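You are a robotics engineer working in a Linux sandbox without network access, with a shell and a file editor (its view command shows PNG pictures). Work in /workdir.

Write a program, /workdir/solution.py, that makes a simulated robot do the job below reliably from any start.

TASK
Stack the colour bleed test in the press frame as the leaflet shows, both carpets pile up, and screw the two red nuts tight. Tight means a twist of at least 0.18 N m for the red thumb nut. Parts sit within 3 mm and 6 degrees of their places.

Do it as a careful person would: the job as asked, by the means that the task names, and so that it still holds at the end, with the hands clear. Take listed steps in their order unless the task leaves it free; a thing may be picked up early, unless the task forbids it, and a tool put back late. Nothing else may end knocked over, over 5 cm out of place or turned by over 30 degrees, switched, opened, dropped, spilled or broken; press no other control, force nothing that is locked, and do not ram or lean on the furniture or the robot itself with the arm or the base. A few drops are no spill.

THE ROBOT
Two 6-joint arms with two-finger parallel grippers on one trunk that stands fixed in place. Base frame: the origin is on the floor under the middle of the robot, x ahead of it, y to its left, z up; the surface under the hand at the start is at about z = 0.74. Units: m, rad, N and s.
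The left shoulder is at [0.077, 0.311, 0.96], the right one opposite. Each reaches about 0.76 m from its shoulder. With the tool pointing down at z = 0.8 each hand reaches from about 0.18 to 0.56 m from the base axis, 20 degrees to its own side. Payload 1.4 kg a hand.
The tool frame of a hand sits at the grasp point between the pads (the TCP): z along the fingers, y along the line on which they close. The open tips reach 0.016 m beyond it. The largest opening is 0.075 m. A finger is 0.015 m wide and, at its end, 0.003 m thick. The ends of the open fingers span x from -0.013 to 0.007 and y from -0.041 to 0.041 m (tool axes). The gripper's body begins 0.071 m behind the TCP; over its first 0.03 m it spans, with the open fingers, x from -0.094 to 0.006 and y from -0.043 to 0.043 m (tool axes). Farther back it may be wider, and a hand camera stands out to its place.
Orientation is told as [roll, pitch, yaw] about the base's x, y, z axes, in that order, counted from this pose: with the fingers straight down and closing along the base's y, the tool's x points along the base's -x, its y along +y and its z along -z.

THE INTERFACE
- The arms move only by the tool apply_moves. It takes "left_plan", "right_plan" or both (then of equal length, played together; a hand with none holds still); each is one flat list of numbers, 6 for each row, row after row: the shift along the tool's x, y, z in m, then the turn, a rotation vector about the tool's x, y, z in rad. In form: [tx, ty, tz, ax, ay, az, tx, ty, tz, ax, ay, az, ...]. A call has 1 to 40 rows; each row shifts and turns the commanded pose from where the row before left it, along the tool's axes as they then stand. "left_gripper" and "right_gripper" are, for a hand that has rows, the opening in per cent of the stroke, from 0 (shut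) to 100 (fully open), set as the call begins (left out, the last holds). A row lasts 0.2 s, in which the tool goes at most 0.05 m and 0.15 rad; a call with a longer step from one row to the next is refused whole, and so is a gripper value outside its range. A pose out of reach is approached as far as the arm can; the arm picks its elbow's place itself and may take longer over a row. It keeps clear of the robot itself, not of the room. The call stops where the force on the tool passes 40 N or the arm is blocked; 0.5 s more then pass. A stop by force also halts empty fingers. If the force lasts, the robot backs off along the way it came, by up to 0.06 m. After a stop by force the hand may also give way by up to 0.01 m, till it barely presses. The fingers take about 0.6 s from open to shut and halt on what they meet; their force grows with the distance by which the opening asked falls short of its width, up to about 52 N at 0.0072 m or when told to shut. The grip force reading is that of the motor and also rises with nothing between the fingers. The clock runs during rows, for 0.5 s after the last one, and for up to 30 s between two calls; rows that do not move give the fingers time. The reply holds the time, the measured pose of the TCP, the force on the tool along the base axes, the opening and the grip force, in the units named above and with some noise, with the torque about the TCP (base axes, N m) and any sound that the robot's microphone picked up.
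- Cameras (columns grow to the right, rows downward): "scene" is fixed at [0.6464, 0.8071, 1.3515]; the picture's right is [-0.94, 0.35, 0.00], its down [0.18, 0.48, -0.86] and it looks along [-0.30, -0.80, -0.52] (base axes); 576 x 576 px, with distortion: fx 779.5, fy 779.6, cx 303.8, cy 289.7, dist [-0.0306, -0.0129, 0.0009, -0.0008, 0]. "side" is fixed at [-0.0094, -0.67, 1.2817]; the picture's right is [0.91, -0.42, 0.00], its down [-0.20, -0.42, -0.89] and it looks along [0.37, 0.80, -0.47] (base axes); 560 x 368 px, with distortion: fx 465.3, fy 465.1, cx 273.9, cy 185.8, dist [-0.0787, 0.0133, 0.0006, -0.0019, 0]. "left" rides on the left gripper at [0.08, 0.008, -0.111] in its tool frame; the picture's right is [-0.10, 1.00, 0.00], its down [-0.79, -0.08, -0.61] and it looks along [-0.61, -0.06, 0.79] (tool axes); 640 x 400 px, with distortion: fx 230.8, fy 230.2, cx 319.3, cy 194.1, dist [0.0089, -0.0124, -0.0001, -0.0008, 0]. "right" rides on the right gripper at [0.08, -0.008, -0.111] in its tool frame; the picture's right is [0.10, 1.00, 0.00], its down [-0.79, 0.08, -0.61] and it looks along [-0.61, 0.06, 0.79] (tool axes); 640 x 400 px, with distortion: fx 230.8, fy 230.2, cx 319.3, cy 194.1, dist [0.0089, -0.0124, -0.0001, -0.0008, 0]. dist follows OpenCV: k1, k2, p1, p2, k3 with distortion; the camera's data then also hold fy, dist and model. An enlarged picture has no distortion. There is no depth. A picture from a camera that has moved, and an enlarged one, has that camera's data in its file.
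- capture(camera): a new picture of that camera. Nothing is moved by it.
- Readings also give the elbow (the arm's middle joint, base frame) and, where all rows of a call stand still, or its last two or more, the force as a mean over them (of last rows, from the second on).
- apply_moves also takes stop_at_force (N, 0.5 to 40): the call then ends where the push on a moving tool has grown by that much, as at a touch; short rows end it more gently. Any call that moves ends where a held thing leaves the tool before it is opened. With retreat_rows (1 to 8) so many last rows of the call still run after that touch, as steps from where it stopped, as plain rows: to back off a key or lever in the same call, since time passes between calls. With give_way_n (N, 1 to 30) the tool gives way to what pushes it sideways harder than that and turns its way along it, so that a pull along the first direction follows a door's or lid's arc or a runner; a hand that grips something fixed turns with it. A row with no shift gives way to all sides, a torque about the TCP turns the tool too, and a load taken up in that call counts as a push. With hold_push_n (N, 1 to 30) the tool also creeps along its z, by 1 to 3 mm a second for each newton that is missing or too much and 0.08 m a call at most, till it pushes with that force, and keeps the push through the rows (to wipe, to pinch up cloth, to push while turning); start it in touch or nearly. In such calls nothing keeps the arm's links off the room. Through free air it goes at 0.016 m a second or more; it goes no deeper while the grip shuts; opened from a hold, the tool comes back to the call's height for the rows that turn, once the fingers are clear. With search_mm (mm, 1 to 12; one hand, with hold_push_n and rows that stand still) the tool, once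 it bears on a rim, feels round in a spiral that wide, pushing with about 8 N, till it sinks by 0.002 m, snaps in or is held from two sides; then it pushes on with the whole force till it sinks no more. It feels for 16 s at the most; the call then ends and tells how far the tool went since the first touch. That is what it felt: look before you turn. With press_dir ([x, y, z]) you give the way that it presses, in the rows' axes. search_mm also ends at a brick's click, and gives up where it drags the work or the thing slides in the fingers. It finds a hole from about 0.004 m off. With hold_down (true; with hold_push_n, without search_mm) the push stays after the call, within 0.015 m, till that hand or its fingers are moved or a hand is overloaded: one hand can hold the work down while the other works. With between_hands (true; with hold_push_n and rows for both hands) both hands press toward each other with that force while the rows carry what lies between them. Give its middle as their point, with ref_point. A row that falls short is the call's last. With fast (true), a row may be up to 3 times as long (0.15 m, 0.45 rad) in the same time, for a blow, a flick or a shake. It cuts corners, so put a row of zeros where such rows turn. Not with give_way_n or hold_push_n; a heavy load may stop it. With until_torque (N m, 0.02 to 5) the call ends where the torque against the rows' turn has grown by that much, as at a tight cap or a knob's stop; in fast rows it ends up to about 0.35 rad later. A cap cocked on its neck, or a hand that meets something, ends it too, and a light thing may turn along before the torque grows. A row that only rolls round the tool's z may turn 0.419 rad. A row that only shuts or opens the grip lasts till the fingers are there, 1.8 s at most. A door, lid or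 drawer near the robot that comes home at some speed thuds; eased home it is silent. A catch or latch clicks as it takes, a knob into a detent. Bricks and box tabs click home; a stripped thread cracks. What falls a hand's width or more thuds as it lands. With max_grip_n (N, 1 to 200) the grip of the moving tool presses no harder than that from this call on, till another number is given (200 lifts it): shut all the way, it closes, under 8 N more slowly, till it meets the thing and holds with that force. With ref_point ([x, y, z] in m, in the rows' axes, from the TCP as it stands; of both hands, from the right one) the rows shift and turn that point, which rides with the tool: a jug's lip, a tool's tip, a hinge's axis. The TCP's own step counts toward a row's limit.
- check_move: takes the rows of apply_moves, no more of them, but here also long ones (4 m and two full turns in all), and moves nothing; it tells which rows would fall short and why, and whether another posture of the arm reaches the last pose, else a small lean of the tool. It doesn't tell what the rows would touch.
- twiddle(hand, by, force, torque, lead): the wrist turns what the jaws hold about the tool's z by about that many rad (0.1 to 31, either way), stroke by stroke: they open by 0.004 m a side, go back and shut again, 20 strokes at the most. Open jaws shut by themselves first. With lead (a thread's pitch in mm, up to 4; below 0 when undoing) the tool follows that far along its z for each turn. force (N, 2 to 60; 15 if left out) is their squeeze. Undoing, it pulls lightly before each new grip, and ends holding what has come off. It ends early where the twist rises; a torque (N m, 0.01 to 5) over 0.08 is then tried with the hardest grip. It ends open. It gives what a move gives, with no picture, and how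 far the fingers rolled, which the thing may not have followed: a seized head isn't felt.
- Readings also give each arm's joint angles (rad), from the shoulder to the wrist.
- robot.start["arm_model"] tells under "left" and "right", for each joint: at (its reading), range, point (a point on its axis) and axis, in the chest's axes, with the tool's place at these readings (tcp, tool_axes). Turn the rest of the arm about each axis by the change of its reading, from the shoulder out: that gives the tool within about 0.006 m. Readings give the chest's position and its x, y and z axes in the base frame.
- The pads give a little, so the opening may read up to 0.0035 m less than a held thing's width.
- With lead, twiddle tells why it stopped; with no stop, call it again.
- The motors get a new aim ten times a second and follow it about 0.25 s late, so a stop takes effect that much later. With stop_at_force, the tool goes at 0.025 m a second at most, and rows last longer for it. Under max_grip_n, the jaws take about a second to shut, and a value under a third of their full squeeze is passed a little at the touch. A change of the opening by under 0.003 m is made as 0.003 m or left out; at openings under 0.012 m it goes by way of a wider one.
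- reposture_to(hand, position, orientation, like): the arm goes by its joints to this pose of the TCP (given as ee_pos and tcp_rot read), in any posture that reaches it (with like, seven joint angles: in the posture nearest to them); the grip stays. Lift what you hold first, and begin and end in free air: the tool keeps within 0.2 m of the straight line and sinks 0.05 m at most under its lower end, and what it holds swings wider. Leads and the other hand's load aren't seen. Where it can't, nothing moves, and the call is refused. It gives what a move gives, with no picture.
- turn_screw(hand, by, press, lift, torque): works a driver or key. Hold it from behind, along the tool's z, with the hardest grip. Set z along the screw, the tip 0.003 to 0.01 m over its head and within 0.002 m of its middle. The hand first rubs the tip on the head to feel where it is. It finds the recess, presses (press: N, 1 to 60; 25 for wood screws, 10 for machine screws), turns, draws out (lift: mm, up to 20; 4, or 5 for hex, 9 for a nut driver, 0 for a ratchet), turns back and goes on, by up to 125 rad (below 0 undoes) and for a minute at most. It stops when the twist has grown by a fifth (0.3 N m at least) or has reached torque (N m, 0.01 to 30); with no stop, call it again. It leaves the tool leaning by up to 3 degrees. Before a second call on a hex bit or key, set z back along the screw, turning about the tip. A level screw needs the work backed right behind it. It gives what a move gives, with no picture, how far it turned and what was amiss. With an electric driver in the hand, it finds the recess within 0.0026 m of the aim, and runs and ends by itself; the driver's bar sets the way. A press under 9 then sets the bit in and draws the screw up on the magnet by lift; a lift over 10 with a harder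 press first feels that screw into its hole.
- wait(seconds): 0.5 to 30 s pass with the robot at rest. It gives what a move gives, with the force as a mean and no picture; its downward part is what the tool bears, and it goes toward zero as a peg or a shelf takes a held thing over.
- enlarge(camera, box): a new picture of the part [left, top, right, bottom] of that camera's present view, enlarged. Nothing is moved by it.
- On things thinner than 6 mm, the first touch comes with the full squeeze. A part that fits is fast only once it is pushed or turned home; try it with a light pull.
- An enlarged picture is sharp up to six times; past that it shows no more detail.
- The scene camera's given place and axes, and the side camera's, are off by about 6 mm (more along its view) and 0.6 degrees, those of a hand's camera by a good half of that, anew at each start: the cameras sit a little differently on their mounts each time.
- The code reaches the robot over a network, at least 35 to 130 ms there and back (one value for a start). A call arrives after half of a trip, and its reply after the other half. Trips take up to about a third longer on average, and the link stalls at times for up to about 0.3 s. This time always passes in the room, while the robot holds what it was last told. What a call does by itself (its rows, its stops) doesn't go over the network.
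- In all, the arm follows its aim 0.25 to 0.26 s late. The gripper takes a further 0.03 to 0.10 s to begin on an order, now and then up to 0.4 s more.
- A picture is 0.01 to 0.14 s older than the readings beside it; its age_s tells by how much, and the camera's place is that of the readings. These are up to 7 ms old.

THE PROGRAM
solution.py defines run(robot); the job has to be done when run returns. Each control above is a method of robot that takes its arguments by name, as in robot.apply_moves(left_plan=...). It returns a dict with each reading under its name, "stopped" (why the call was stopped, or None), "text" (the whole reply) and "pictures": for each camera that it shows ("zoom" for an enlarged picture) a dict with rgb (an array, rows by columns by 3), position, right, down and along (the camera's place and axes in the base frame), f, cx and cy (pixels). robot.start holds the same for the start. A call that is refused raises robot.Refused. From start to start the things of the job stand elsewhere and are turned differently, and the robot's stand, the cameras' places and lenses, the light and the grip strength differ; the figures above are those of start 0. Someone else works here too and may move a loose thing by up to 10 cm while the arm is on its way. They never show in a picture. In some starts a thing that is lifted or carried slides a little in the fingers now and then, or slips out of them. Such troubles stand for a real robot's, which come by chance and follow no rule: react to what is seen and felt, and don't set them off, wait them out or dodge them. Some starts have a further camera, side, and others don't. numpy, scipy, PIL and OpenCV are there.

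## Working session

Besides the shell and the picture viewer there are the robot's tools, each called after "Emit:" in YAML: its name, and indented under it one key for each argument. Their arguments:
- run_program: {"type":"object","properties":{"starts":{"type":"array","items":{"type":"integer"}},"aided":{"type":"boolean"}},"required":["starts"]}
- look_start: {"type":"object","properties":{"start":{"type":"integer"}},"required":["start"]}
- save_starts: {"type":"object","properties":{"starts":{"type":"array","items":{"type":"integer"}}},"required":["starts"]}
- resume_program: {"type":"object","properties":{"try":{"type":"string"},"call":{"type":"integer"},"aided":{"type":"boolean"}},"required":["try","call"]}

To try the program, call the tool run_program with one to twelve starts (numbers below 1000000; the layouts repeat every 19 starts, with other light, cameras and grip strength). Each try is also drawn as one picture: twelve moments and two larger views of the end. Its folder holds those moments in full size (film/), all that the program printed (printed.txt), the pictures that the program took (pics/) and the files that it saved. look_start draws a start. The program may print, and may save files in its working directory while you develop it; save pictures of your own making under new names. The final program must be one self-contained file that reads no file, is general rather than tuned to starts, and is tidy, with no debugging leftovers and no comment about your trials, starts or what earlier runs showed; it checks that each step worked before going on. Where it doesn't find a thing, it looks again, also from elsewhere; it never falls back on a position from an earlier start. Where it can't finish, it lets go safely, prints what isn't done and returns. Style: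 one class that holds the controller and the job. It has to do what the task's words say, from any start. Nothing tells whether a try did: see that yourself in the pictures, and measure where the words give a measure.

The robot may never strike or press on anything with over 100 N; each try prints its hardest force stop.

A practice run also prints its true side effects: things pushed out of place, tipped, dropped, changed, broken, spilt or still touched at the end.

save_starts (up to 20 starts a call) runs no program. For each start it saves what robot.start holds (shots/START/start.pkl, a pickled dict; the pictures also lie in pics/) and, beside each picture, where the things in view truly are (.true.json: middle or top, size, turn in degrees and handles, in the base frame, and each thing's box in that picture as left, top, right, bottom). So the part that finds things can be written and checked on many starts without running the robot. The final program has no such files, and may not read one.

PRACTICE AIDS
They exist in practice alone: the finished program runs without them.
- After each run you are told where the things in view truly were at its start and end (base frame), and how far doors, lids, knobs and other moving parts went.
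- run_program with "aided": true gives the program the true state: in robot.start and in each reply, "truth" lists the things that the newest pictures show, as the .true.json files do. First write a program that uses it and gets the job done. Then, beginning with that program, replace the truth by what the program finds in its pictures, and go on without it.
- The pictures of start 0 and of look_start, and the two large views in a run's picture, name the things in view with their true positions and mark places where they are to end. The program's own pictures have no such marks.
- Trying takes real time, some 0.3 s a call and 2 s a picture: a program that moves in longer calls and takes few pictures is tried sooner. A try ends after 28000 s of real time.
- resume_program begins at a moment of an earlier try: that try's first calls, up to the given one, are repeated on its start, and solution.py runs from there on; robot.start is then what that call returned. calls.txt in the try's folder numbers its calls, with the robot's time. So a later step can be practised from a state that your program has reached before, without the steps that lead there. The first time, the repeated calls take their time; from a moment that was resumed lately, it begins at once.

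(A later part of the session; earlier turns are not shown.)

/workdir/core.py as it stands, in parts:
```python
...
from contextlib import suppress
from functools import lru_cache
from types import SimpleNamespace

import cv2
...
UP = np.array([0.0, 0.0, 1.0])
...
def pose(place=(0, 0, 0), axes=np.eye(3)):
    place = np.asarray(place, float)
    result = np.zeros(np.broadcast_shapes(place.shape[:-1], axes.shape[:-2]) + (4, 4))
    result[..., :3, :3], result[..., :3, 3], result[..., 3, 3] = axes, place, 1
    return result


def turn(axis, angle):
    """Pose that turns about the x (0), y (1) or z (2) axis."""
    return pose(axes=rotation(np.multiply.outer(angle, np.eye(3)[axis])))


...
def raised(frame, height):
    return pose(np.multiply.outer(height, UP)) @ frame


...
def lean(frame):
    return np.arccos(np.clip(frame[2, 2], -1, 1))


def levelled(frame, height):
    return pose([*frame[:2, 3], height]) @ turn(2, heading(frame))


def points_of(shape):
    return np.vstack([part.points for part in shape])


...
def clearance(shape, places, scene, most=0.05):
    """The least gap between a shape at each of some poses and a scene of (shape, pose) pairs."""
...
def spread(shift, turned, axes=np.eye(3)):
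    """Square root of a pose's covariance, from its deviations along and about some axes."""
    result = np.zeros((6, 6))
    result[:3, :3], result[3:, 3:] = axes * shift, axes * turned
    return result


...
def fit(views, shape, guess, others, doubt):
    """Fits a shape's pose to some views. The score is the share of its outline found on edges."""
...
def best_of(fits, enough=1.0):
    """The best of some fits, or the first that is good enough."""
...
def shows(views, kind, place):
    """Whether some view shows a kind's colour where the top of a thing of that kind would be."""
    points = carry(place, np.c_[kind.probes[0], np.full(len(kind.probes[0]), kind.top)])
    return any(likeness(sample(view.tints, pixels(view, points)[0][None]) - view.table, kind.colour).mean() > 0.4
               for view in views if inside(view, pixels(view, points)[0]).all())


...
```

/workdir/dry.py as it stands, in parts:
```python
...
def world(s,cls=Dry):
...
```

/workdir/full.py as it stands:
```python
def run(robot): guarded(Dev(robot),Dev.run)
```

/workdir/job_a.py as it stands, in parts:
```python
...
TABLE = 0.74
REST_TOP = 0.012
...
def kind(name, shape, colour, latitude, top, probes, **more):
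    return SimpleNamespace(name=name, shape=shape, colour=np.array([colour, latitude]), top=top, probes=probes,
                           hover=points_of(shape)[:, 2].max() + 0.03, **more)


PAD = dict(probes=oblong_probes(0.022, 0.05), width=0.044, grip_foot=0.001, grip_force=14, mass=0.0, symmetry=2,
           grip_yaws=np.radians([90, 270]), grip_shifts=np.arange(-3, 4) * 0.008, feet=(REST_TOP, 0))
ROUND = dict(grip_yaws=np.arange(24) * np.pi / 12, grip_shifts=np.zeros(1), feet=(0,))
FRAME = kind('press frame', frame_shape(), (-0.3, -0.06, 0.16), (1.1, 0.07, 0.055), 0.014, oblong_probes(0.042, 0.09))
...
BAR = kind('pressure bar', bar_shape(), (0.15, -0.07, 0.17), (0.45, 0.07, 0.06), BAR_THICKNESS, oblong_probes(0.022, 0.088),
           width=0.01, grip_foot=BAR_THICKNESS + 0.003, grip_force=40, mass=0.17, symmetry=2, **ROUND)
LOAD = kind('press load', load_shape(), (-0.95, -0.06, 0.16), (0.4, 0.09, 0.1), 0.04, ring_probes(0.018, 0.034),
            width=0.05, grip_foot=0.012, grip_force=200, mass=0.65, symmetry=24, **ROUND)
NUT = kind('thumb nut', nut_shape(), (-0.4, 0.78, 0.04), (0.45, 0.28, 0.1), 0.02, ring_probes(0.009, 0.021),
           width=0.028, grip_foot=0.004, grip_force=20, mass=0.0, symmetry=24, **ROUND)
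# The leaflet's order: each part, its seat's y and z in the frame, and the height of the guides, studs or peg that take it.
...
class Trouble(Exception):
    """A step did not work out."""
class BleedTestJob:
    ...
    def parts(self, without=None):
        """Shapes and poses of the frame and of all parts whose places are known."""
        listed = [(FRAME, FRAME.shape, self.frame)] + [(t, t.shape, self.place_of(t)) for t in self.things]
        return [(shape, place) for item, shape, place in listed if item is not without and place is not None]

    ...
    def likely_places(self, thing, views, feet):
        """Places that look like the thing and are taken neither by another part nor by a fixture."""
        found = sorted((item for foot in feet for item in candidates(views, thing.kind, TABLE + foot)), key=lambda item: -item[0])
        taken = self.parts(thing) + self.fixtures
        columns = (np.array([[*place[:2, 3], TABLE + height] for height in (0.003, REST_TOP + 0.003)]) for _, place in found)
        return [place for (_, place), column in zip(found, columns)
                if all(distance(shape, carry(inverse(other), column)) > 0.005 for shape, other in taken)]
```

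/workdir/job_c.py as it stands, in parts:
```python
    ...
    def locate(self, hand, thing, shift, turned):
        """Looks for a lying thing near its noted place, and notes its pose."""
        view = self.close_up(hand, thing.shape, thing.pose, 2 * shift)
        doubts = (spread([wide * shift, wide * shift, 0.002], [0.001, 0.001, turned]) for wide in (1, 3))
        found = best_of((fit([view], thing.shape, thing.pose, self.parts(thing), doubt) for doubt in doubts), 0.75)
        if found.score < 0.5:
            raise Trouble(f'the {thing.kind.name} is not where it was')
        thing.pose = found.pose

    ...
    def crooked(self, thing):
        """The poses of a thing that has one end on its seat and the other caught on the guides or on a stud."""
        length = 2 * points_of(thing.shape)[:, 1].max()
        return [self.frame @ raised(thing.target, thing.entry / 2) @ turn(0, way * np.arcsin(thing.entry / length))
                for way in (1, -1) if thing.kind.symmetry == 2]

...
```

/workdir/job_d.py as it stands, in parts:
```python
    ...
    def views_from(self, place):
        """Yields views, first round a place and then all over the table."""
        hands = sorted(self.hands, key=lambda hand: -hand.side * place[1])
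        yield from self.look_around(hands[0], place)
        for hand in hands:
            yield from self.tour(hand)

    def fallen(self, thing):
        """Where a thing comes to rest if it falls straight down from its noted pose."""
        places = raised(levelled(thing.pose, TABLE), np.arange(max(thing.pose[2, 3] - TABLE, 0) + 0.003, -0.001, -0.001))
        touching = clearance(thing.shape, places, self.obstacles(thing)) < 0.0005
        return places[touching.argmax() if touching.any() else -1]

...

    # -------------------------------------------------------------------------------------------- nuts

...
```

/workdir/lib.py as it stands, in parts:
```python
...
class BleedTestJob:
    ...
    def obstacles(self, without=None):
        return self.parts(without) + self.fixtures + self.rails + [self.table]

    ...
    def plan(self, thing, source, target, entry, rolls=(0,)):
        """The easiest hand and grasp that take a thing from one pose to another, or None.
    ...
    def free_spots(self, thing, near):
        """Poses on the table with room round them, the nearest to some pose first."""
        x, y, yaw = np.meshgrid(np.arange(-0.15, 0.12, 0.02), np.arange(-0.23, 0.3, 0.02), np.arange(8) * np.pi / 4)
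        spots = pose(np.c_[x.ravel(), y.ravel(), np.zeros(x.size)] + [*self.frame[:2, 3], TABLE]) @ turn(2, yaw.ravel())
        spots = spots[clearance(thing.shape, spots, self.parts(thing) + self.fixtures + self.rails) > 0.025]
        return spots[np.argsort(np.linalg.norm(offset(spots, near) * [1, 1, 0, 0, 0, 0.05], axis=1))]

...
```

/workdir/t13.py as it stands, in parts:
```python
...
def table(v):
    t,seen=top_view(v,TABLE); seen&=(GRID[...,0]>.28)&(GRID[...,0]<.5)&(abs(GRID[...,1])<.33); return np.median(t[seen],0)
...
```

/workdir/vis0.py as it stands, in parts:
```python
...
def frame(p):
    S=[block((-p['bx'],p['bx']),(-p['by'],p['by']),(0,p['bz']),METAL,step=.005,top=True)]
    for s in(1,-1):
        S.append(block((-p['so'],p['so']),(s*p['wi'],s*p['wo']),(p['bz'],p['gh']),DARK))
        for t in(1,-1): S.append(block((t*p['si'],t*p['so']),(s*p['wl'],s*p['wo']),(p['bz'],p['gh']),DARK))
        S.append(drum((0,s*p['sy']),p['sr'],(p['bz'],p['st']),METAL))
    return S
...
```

```bash
cd /workdir && python - <<'E'
def sub(f,a,b,n=1):
    s=open(f).read(); assert s.count(a)==n,(f,a,s.count(a)); open(f,'w').write(s.replace(a,b))
s=open('job_d.py').read(); a=s.index('    def fallen('); b=s.index('    # -------------------------------------------------------------------------------------------- nuts')
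s=s[:a]+'''    def fallen(self, thing, place):
        """Where a thing comes to rest if it falls straight down from some pose."""
        places = raised(place, -np.arange(-0.003, max(place[2, 3] - TABLE, 0) + 0.002, 0.001))
        return places[(clearance(thing.shape, places, self.obstacles(thing)) < 0.0005).argmax()]

    def tumbled(self, thing, places):
        """Yields poses at some places of a thing that has tipped over or leans on something."""
        middle = pose(-points_of(thing.shape).mean(0) * UP)
        for place, tip, way in product(places, *thing.kind.tumbles):
            yield self.fallen(thing, raised(place, 0.06) @ turn(2, way) @ turn(1, tip) @ turn(2, -way) @ middle)

    def search(self, thing):
        """Finds a thing that is not where it should be: near where it was last, in the frame, or anywhere on the table."""
        last = [] if thing.pose is None else [self.fallen(thing, levelled(thing.pose, thing.pose[2, 3])), thing.pose]
        views = []
        for view in self.views_from((last + [self.frame])[0][:3, 3]):
            views.append(view)
            if len(views) < 2:
                continue
            flat, best = self.likely_places(thing, views, thing.kind.feet), 0.6
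            for tip, places in ((0.001, flat), (0.08, flat + last + self.crooked(thing)), (0.12, self.tumbled(thing, flat[:2]))):
                doubt = spread([0.004, 0.004, 0.001 + tip / 30], [tip, tip, max(tip, 0.05)])
                fits = (fit(views[-2:], thing.shape, place, self.parts(thing), doubt) for place in places)
                if tip < 0.1 or best < 0.76:
                    found = best_of(found for found in fits if found.count > 50 and shows(views, thing.kind, found.pose))
                    if found.score > best + min(tip, 0.08):
                        best, thing.pose, thing.lost = found.score, found.pose, False
            if not thing.lost:
                return
        raise Trouble(f'the {thing.kind.name} is nowhere to be seen')

'''+s[b:]
open('job_d.py','w').write(s)
sub('core.py','from functools import lru_cache\n','from functools import lru_cache\nfrom itertools import product\n')
sub('job_a.py','''           grip_yaws=np.radians([90, 270]), grip_shifts=np.arange(-3, 4) * 0.008, feet=(REST_TOP, 0))
ROUND = dict(grip_yaws=np.arange(24) * np.pi / 12, grip_shifts=np.zeros(1), feet=(0,))''','''           grip_yaws=np.radians([90, 270]), grip_shifts=np.arange(-3, 4) * 0.008, feet=(REST_TOP, 0), tumbles=LEANING)
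ROUND = dict(grip_yaws=np.arange(24) * np.pi / 12, grip_shifts=np.zeros(1), feet=(0,))''')
sub('job_a.py','PAD = dict(probes','LEANING, ROLLING = (np.radians([18]), np.arange(4) * np.pi / 2), (np.radians([90, 57, 28]), np.arange(12) * np.pi / 6)\nPAD = dict(probes')
sub('job_a.py','mass=0.17, symmetry=2, **ROUND)','mass=0.17, symmetry=2, tumbles=LEANING, **ROUND)')
sub('job_a.py','mass=0.65, symmetry=24, **ROUND)','mass=0.65, symmetry=24, tumbles=ROLLING, **ROUND)')
sub('job_a.py','mass=0.0, symmetry=24, **ROUND)','mass=0.0, symmetry=24, tumbles=ROLLING, **ROUND)')
sub('job_c.py','''        doubts = (spread([wide * shift, wide * shift, 0.002], [0.001, 0.001, turned]) for wide in (1, 3))''','''        tip = turned if lean(thing.pose) > 0.1 else 0.001
        doubts = (spread([wide * shift, wide * shift, 0.002], [tip, tip, turned]) for wide in (1, 3))''')
E
./mk.sh full.py; cat > t57.py <<'E'
from dry import *
rng=np.random.default_rng(int(sys.argv[1]))
for s in map(int,sys.argv[2:]):
    j=world(s); out=[]
    for i,t in enumerate(j.things):
        if i in(6,7) and t.pose is not None:
            home=t.pose
            for k in range(4):
                way=rng.uniform(0,6.28); tip=np.pi/2 if i==6 or k<2 else 1.0
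                p=j.fallen(t,raised(pose([*rng.normal(0,.012,2),0])@home,.06)@turn(2,way)@turn(1,tip)@pose(-points_of(t.shape).mean(0)*UP)); t.pose=p; t0=time.time()
                pl=j.plan(t,p,j.frame@t.target,t.entry); r='D%.0f'%pl.cost if pl else None
                if not pl:
                    r='X'
                    for m,spot in enumerate(j.free_spots(t,p)[:1500:25]):
                        pl=j.plan(t,p,spot,0.0)
                        if pl and j.plan(t,spot,j.frame@t.target,t.entry): r='R%d'%m; break
                        if m>12: break
                out.append('%s%d:%s'%(t.kind.name[-4],np.degrees(tip),r))
            t.pose=home
        t.seat=t.target
    print(s,' '.join(out),flush=True)
E
export OMP_NUM_THREADS=1; (timeout 500 python t57.py 1 0 1 2 3 4 5 > /tmp/a.txt & timeout 500 python t57.py 2 9 10 11 12 13 14 > /tmp/b.txt; wait); cat /tmp/a.txt /tmp/b.txt
```

```text
0 l90:X l90:D2 l90:X l90:D2  90:D4  90:D2  57:D5  57:D3
1 l90:X l90:D2 l90:D3 l90:D2  90:D2  90:D2  57:D1  57:D1
2 l90:D3 l90:D3 l90:X l90:D3  90:D2  90:X  57:D1  57:D2
3 l90:D3 l90:X l90:D1 l90:X  90:X  90:D2  57:D2  57:D1
4 l90:X l90:X l90:X l90:X  90:D4  90:D4  57:X  57:D3
5 l90:X l90:X l90:D2 l90:X  90:X  90:D2  57:D2  57:D2
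9 l90:D4 l90:D3 l90:X l90:D3  90:X  90:D3  57:X  57:D3
10 l90:D2 l90:D3 l90:X l90:D2  90:X  90:X  57:D1  57:D3
11 l90:D2 l90:X l90:X l90:D4  90:X  90:D3  57:D2  57:X
12 l90:D2 l90:D2 l90:D2 l90:D2  90:D2  90:X  57:D4  57:D2
13 l90:X l90:D2 l90:D1 l90:D3  90:X  90:X  57:D2  57:X
14 l90:X l90:D2 l90:D1 l90:D1  90:D2  90:D2  57:D1  57:D1
```

```bash
cd /workdir; wc -l core.py job_*.py solution.py; cat mk.sh; cat drops2.py; cat full.py; cat devbase.py
```

```text
   548 core.py
   354 job_a.py
   136 job_b.py
   181 job_c.py
   198 job_d.py
  1515 solution.py
  2932 total
#!/bin/bash
cd /workdir; cat core.py job_*.py devbase.py "$@" > solution.py; cat core.py job_*.py > lib.py; python -c "import solution"
import os,re
class Dropper(Dev):
    """lets each part fall once, early in its carry, with the hand moving"""
    def __init__(s,robot):
        super().__init__(robot); n=int(re.findall(r'start(\d+)',os.getcwd())[-1]); s.rng=np.random.default_rng(n)
        s.todo=set(range(9))
    def move(s,hand,goal,**o):
        if hand.held and s.tag in s.todo:
            s.todo.discard(s.tag); path=paced(hand.arm,np.vstack([hand.joints,s.route(hand,goal)]),.01); k=min(int(s.rng.uniform(0,9)),len(path)//2)
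            s.follow(hand,path[:k+1],**o); t=hand.held; say('  DROP',s.robot.n,t.kind.name,'%d/%d'%(k,len(path)),(s.place_of(t)[:3,3]-t.pose[:3,3]).round(3))
            grip=hand.grip; at=s.tool(hand); hand.held=None; s.follow(hand,path[k:k+3],opening=hand.opening+.006,speed=.02); s.robot.wait(seconds=1); hand.held=t
            s.squeeze(hand,0)
        super().move(hand,goal,**o)
    def tighten(s): say('PART',9,'skipped')
def run(robot): guarded(Dropper(robot),Dev.run)
def run(robot): guarded(Dev(robot),Dev.run)


# ---- dev only
import pickle,time,traceback,sys
np.set_printoptions(precision=4,suppress=True,linewidth=220)
def say(*a): print(*a,file=open('out.txt','a'))
class Spy:
    def __init__(s,robot): s.r=robot; s.start=robot.start; s.Refused=robot.Refused; s.n=0; s.t=0; s.last=None; s.log=[]; s.truth=robot.start.get('truth')
    def __getattr__(s,name):
        def call(**k):
            r=getattr(s.r,name)(**k); s.n+=1; s.last=r; s.t=r.get('t',s.t)
            if 'truth' in r: s.truth=r['truth']
            s.log.append((name,k,{a:b for a,b in r.items() if a not in('pictures','text')}))
            if r.get('stopped') or 'out of reach' in r['text'] or 'sound' in r['text'] or 'heard' in r['text'] or 'leant' in r['text']:
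                say('  !!',s.n,name,[l for l in r['text'].split('\n') if not l.startswith(('left_','right_','chest','t:','truth')) and 'joints allow' not in l])
            return r
        return call
_fit=fit
PARTS=[k[0] for k in STACK]; KINDS=[FRAME,LEAFLET]+PARTS; NAMES={id(k.shape):k.name for k in KINDS}
def fit(views,shape,guess,others,doubt):
    m=_fit(views,shape,guess,others,doubt); counts=[]
    for view in views:
        if not hasattr(view,'n'): continue
        if not hasattr(view,'im'): view.im=view.rgb.copy(); view.k=0
        line=outline(view,shape,m.pose,others); counts.append(len(line.spots))
        if len(line.spots) and len(views)<3:
            o,me=edge_candidates(edge_strengths(line,5)); odds=(me*np.exp(-.5*(o/.875)**2)).sum(1)
            for u,od in zip(line.spots,odds): cv2.circle(view.im,tuple((u*16).astype(int)),10,(0,255,0) if od>.1 else (255,0,255),-1,cv2.LINE_AA,4)
            view.k+=1; cv2.putText(view.im,'%d: %.2f'%(view.n,m.score),(3,14*view.k),0,.5,(255,255,0),1)
            cv2.imwrite('v%04d.jpg'%view.n,view.im[:,:,::-1])
    if counts: say('    fit',[v.n for v in views][-3:],NAMES.get(id(shape),'?'),'%.2f'%m.score,counts[-3:],(offset(m.pose,guess)*1e3).round(1))
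    return m
class Dev(BleedTestJob):
    def __init__(s,robot):
        super().__init__(Spy(robot)); s.views=[]
    def snap(s,hand,points=None):
        v=super().snap(hand,points); v.n=s.robot.n
        p=s.robot.last['pictures'][hand.name if points is None else 'zoom']
        s.views.append(dict(n=v.n,hand=hand.name,joints=hand.joints,ways=hand.ways,payload=hand.payload,opening=hand.opening,camera=v.camera,tool=s.tool(hand),focal=v.focal,centre=v.centre,full=points is None,truth=s.robot.last.get('truth'),tag=getattr(s,'tag',''),
            jpg=cv2.imencode('.jpg',v.rgb,[1,97])[1],frame=s.frame,hands=[(h.opening,s.tool(h),h.parked) for h in s.hands],places=[s.place_of(t) for t in s.things],held=[i for i,t in enumerate(s.things) if s.holder(t)],caller=[f.name for f in traceback.extract_stack()[-8:]]))
        return v
    def descend(s,hand,goal,*a,**k):
        super().descend(hand,goal,*a,**k); m=s.held_misfit(hand) if hand.held else None
        say('    step',sys._getframe(1).f_code.co_name,s.robot.n,'err',(offset(s.tool(hand),goal)*1e3).round(1),'lag',(offset(s.read_pose(hand),hand.command)*1e3).round(1)[:3],'h %.1f'%(m.height*1e3) if m else '')
    def squeeze(s,hand,*a,**k):
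        super().squeeze(hand,*a,**k); say('    squeeze',s.robot.n,hand.opening,s.reading[hand.name+'_grasp_force'])
    def wiggle(s,hand,radius,sink):
        a=s.tool(hand); super().wiggle(hand,radius,sink); say('    WIGGLE',s.robot.n,radius,(offset(s.tool(hand),a)*1e3).round(1))
    def vs_truth(s,thing,place,what=''):
        T=s.robot.truth or []; F=[t for t in T if t['name']=='press frame']; key=thing.kind.name.split()[-1 if thing.kind in(BAR,LOAD,NUT) else 0 if thing.kind is not FELT_PAD else 1]
        C=[t for t in T if key in t['name'] and 'strip' not in t['name'] and (key not in('red','blue') or 'specimen' in t['name'])]
        if F and C:
            Fp=pose([*F[0]['centre'][:2],.74])@turn(2,np.radians(F[0]['yaw']+90)); Fp=Fp if abs(offset(Fp,s.frame)[5])<1.5 else Fp@turn(2,np.pi)
            mine=inverse(s.frame)@place@pose((0,0,C[0]['size'][2]/2)); t=min(C,key=lambda t:np.linalg.norm(carry(inverse(Fp),np.array([t['centre']]))[0]-mine[:3,3])); c=carry(inverse(Fp),np.array([t['centre']]))[0]
            say('    TRUTH',what,thing.kind.name,'true',(c*1e3).round(1),t['yaw'],t['tilt'],'mine-true',((mine[:3,3]-c)*1e3).round(1),'yaw %.1f tilt %.1f'%((np.degrees(heading(mine))+90)%180-180,np.degrees(lean(mine))))
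    def watch(s,hand,*a,**k):
        super().watch(hand,*a,**k); t=hand.held; say('    SEEN',sys._getframe(1).f_code.co_name,(offset(inverse(s.frame@raised(t.target,t.entry))@s.place_of(t),np.eye(4))*[1e3,1e3,1e3,50,50,50]).round(1),'aside %.1f'%(s.held_misfit(hand).aside*1e3)); s.vs_truth(hand.held,s.place_of(hand.held),'watch'); s.views[-1].update(result=s.place_of(hand.held),frame2=s.frame)
    def survey(s):
        super().survey(); s.dump('survey'); say('SURVEY',s.robot.n,s.frame[:3,3],[None if t.pose is None else t.pose[:2,3].round(3).tolist() for t in s.things])
    def install(s,t):
        i=[x is t for x in s.things].index(True); s.tag=i; say('PART',i,t.kind.name,s.robot.n,s.robot.t); super().install(t); s.dump(f'p{i}'); say('DONE',i,'call',s.robot.n)
    def pick(s,t,p):
        g=t.pose@p.grasp; say('  PICK',p.hand.name,'cost %.1f yaw %d tilt %d'%(p.cost,np.degrees(np.arctan2(-g[1,0],-g[0,0])),np.degrees(np.arcsin(-g[2,0]))),'shift',p.grasp[:3,3]); super().pick(t,p)
    def post_witness(s,h,t,p):
        super().post_witness(h,t,p); w=s.other(h); say('  WITNESS',s.robot.n,not w.parked,((s.tool(w)@w.mount-s.frame)[:3,3]*1e3).round())
    def misfit(s,t,p):
        m=super().misfit(t,p)
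        if sys._getframe(1).f_code.co_name=='inspect': say('    MISFIT %.1f %.1f %.1f'%(m.aside*1e3,m.height*1e3,m.lean*1e3)); s.vs_truth(t,p,'END')
        return m
    def regroup(s,trouble):
        say('  REGROUP',s.robot.n,repr(trouble)); super().regroup(trouble)
    def search(s,t):
        try: super().search(t); s.vs_truth(t,t.pose,'FOUND')
        finally: s.dump(f's{s.robot.n}')
    def screw(s,t,turns):
        tight=super().screw(t,turns); k,r=[(k,r) for n,k,r in s.robot.log if 'until_torque' in k][-1]; h='left' if 'left_plan' in k else 'right'
        say('  SCREW',s.robot.n,h,tight,'%.2f'%t.turns,r[h+'_moment']); return tight
    def tighten(s):
        s.tag=9; say('PART',9,'tighten',s.robot.n,s.robot.t); super().tighten(); say('DONE',9,'call',s.robot.n)
    def is_down(s,h,t):
        r=super().is_down(h,t); say('  DOWN',r,[(x['centre'],x['yaw'],x['tilt']) for x in s.robot.truth or [] if x['name'] in('red thumb nut','press frame','pressure bar')]); return r
    def dump(s,name='state'):
        pickle.dump(dict({k:v for k,v in s.__dict__.items() if k not in('robot','views')},n=s.robot.n,start={k:v for k,v in s.robot.start.items()}),open(name+'.pkl','wb'))
    def finish_log(s):
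        pickle.dump(s.views,open('views.pkl','wb')); pickle.dump(s.robot.log,open('log.pkl','wb'))
    def restore(s,path):
        d=pickle.load(open(path,'rb')); s.robot.n=d.pop('n'); s.robot.start=d.pop('start'); s.__dict__.update(d)
        for t,k in zip(s.things,PARTS): t.kind=k; t.shape=t.shape if any(h.held is t for h in s.hands) else k.shape
    @classmethod
    def resumed(cls,robot,path):
        s=cls.__new__(cls); s.robot=Spy(robot); s.views=[]; s.restore(path); return s
def guarded(job,body):
    t=time.time()
    try: body(job)
    except BaseException as e:
        say(traceback.format_exc()); print('EXC',repr(e)[:200])
    say('real',round(time.time()-t),'cpu',round(time.process_time()),'sim',job.robot.t,'calls',job.robot.n); job.finish_log()
```

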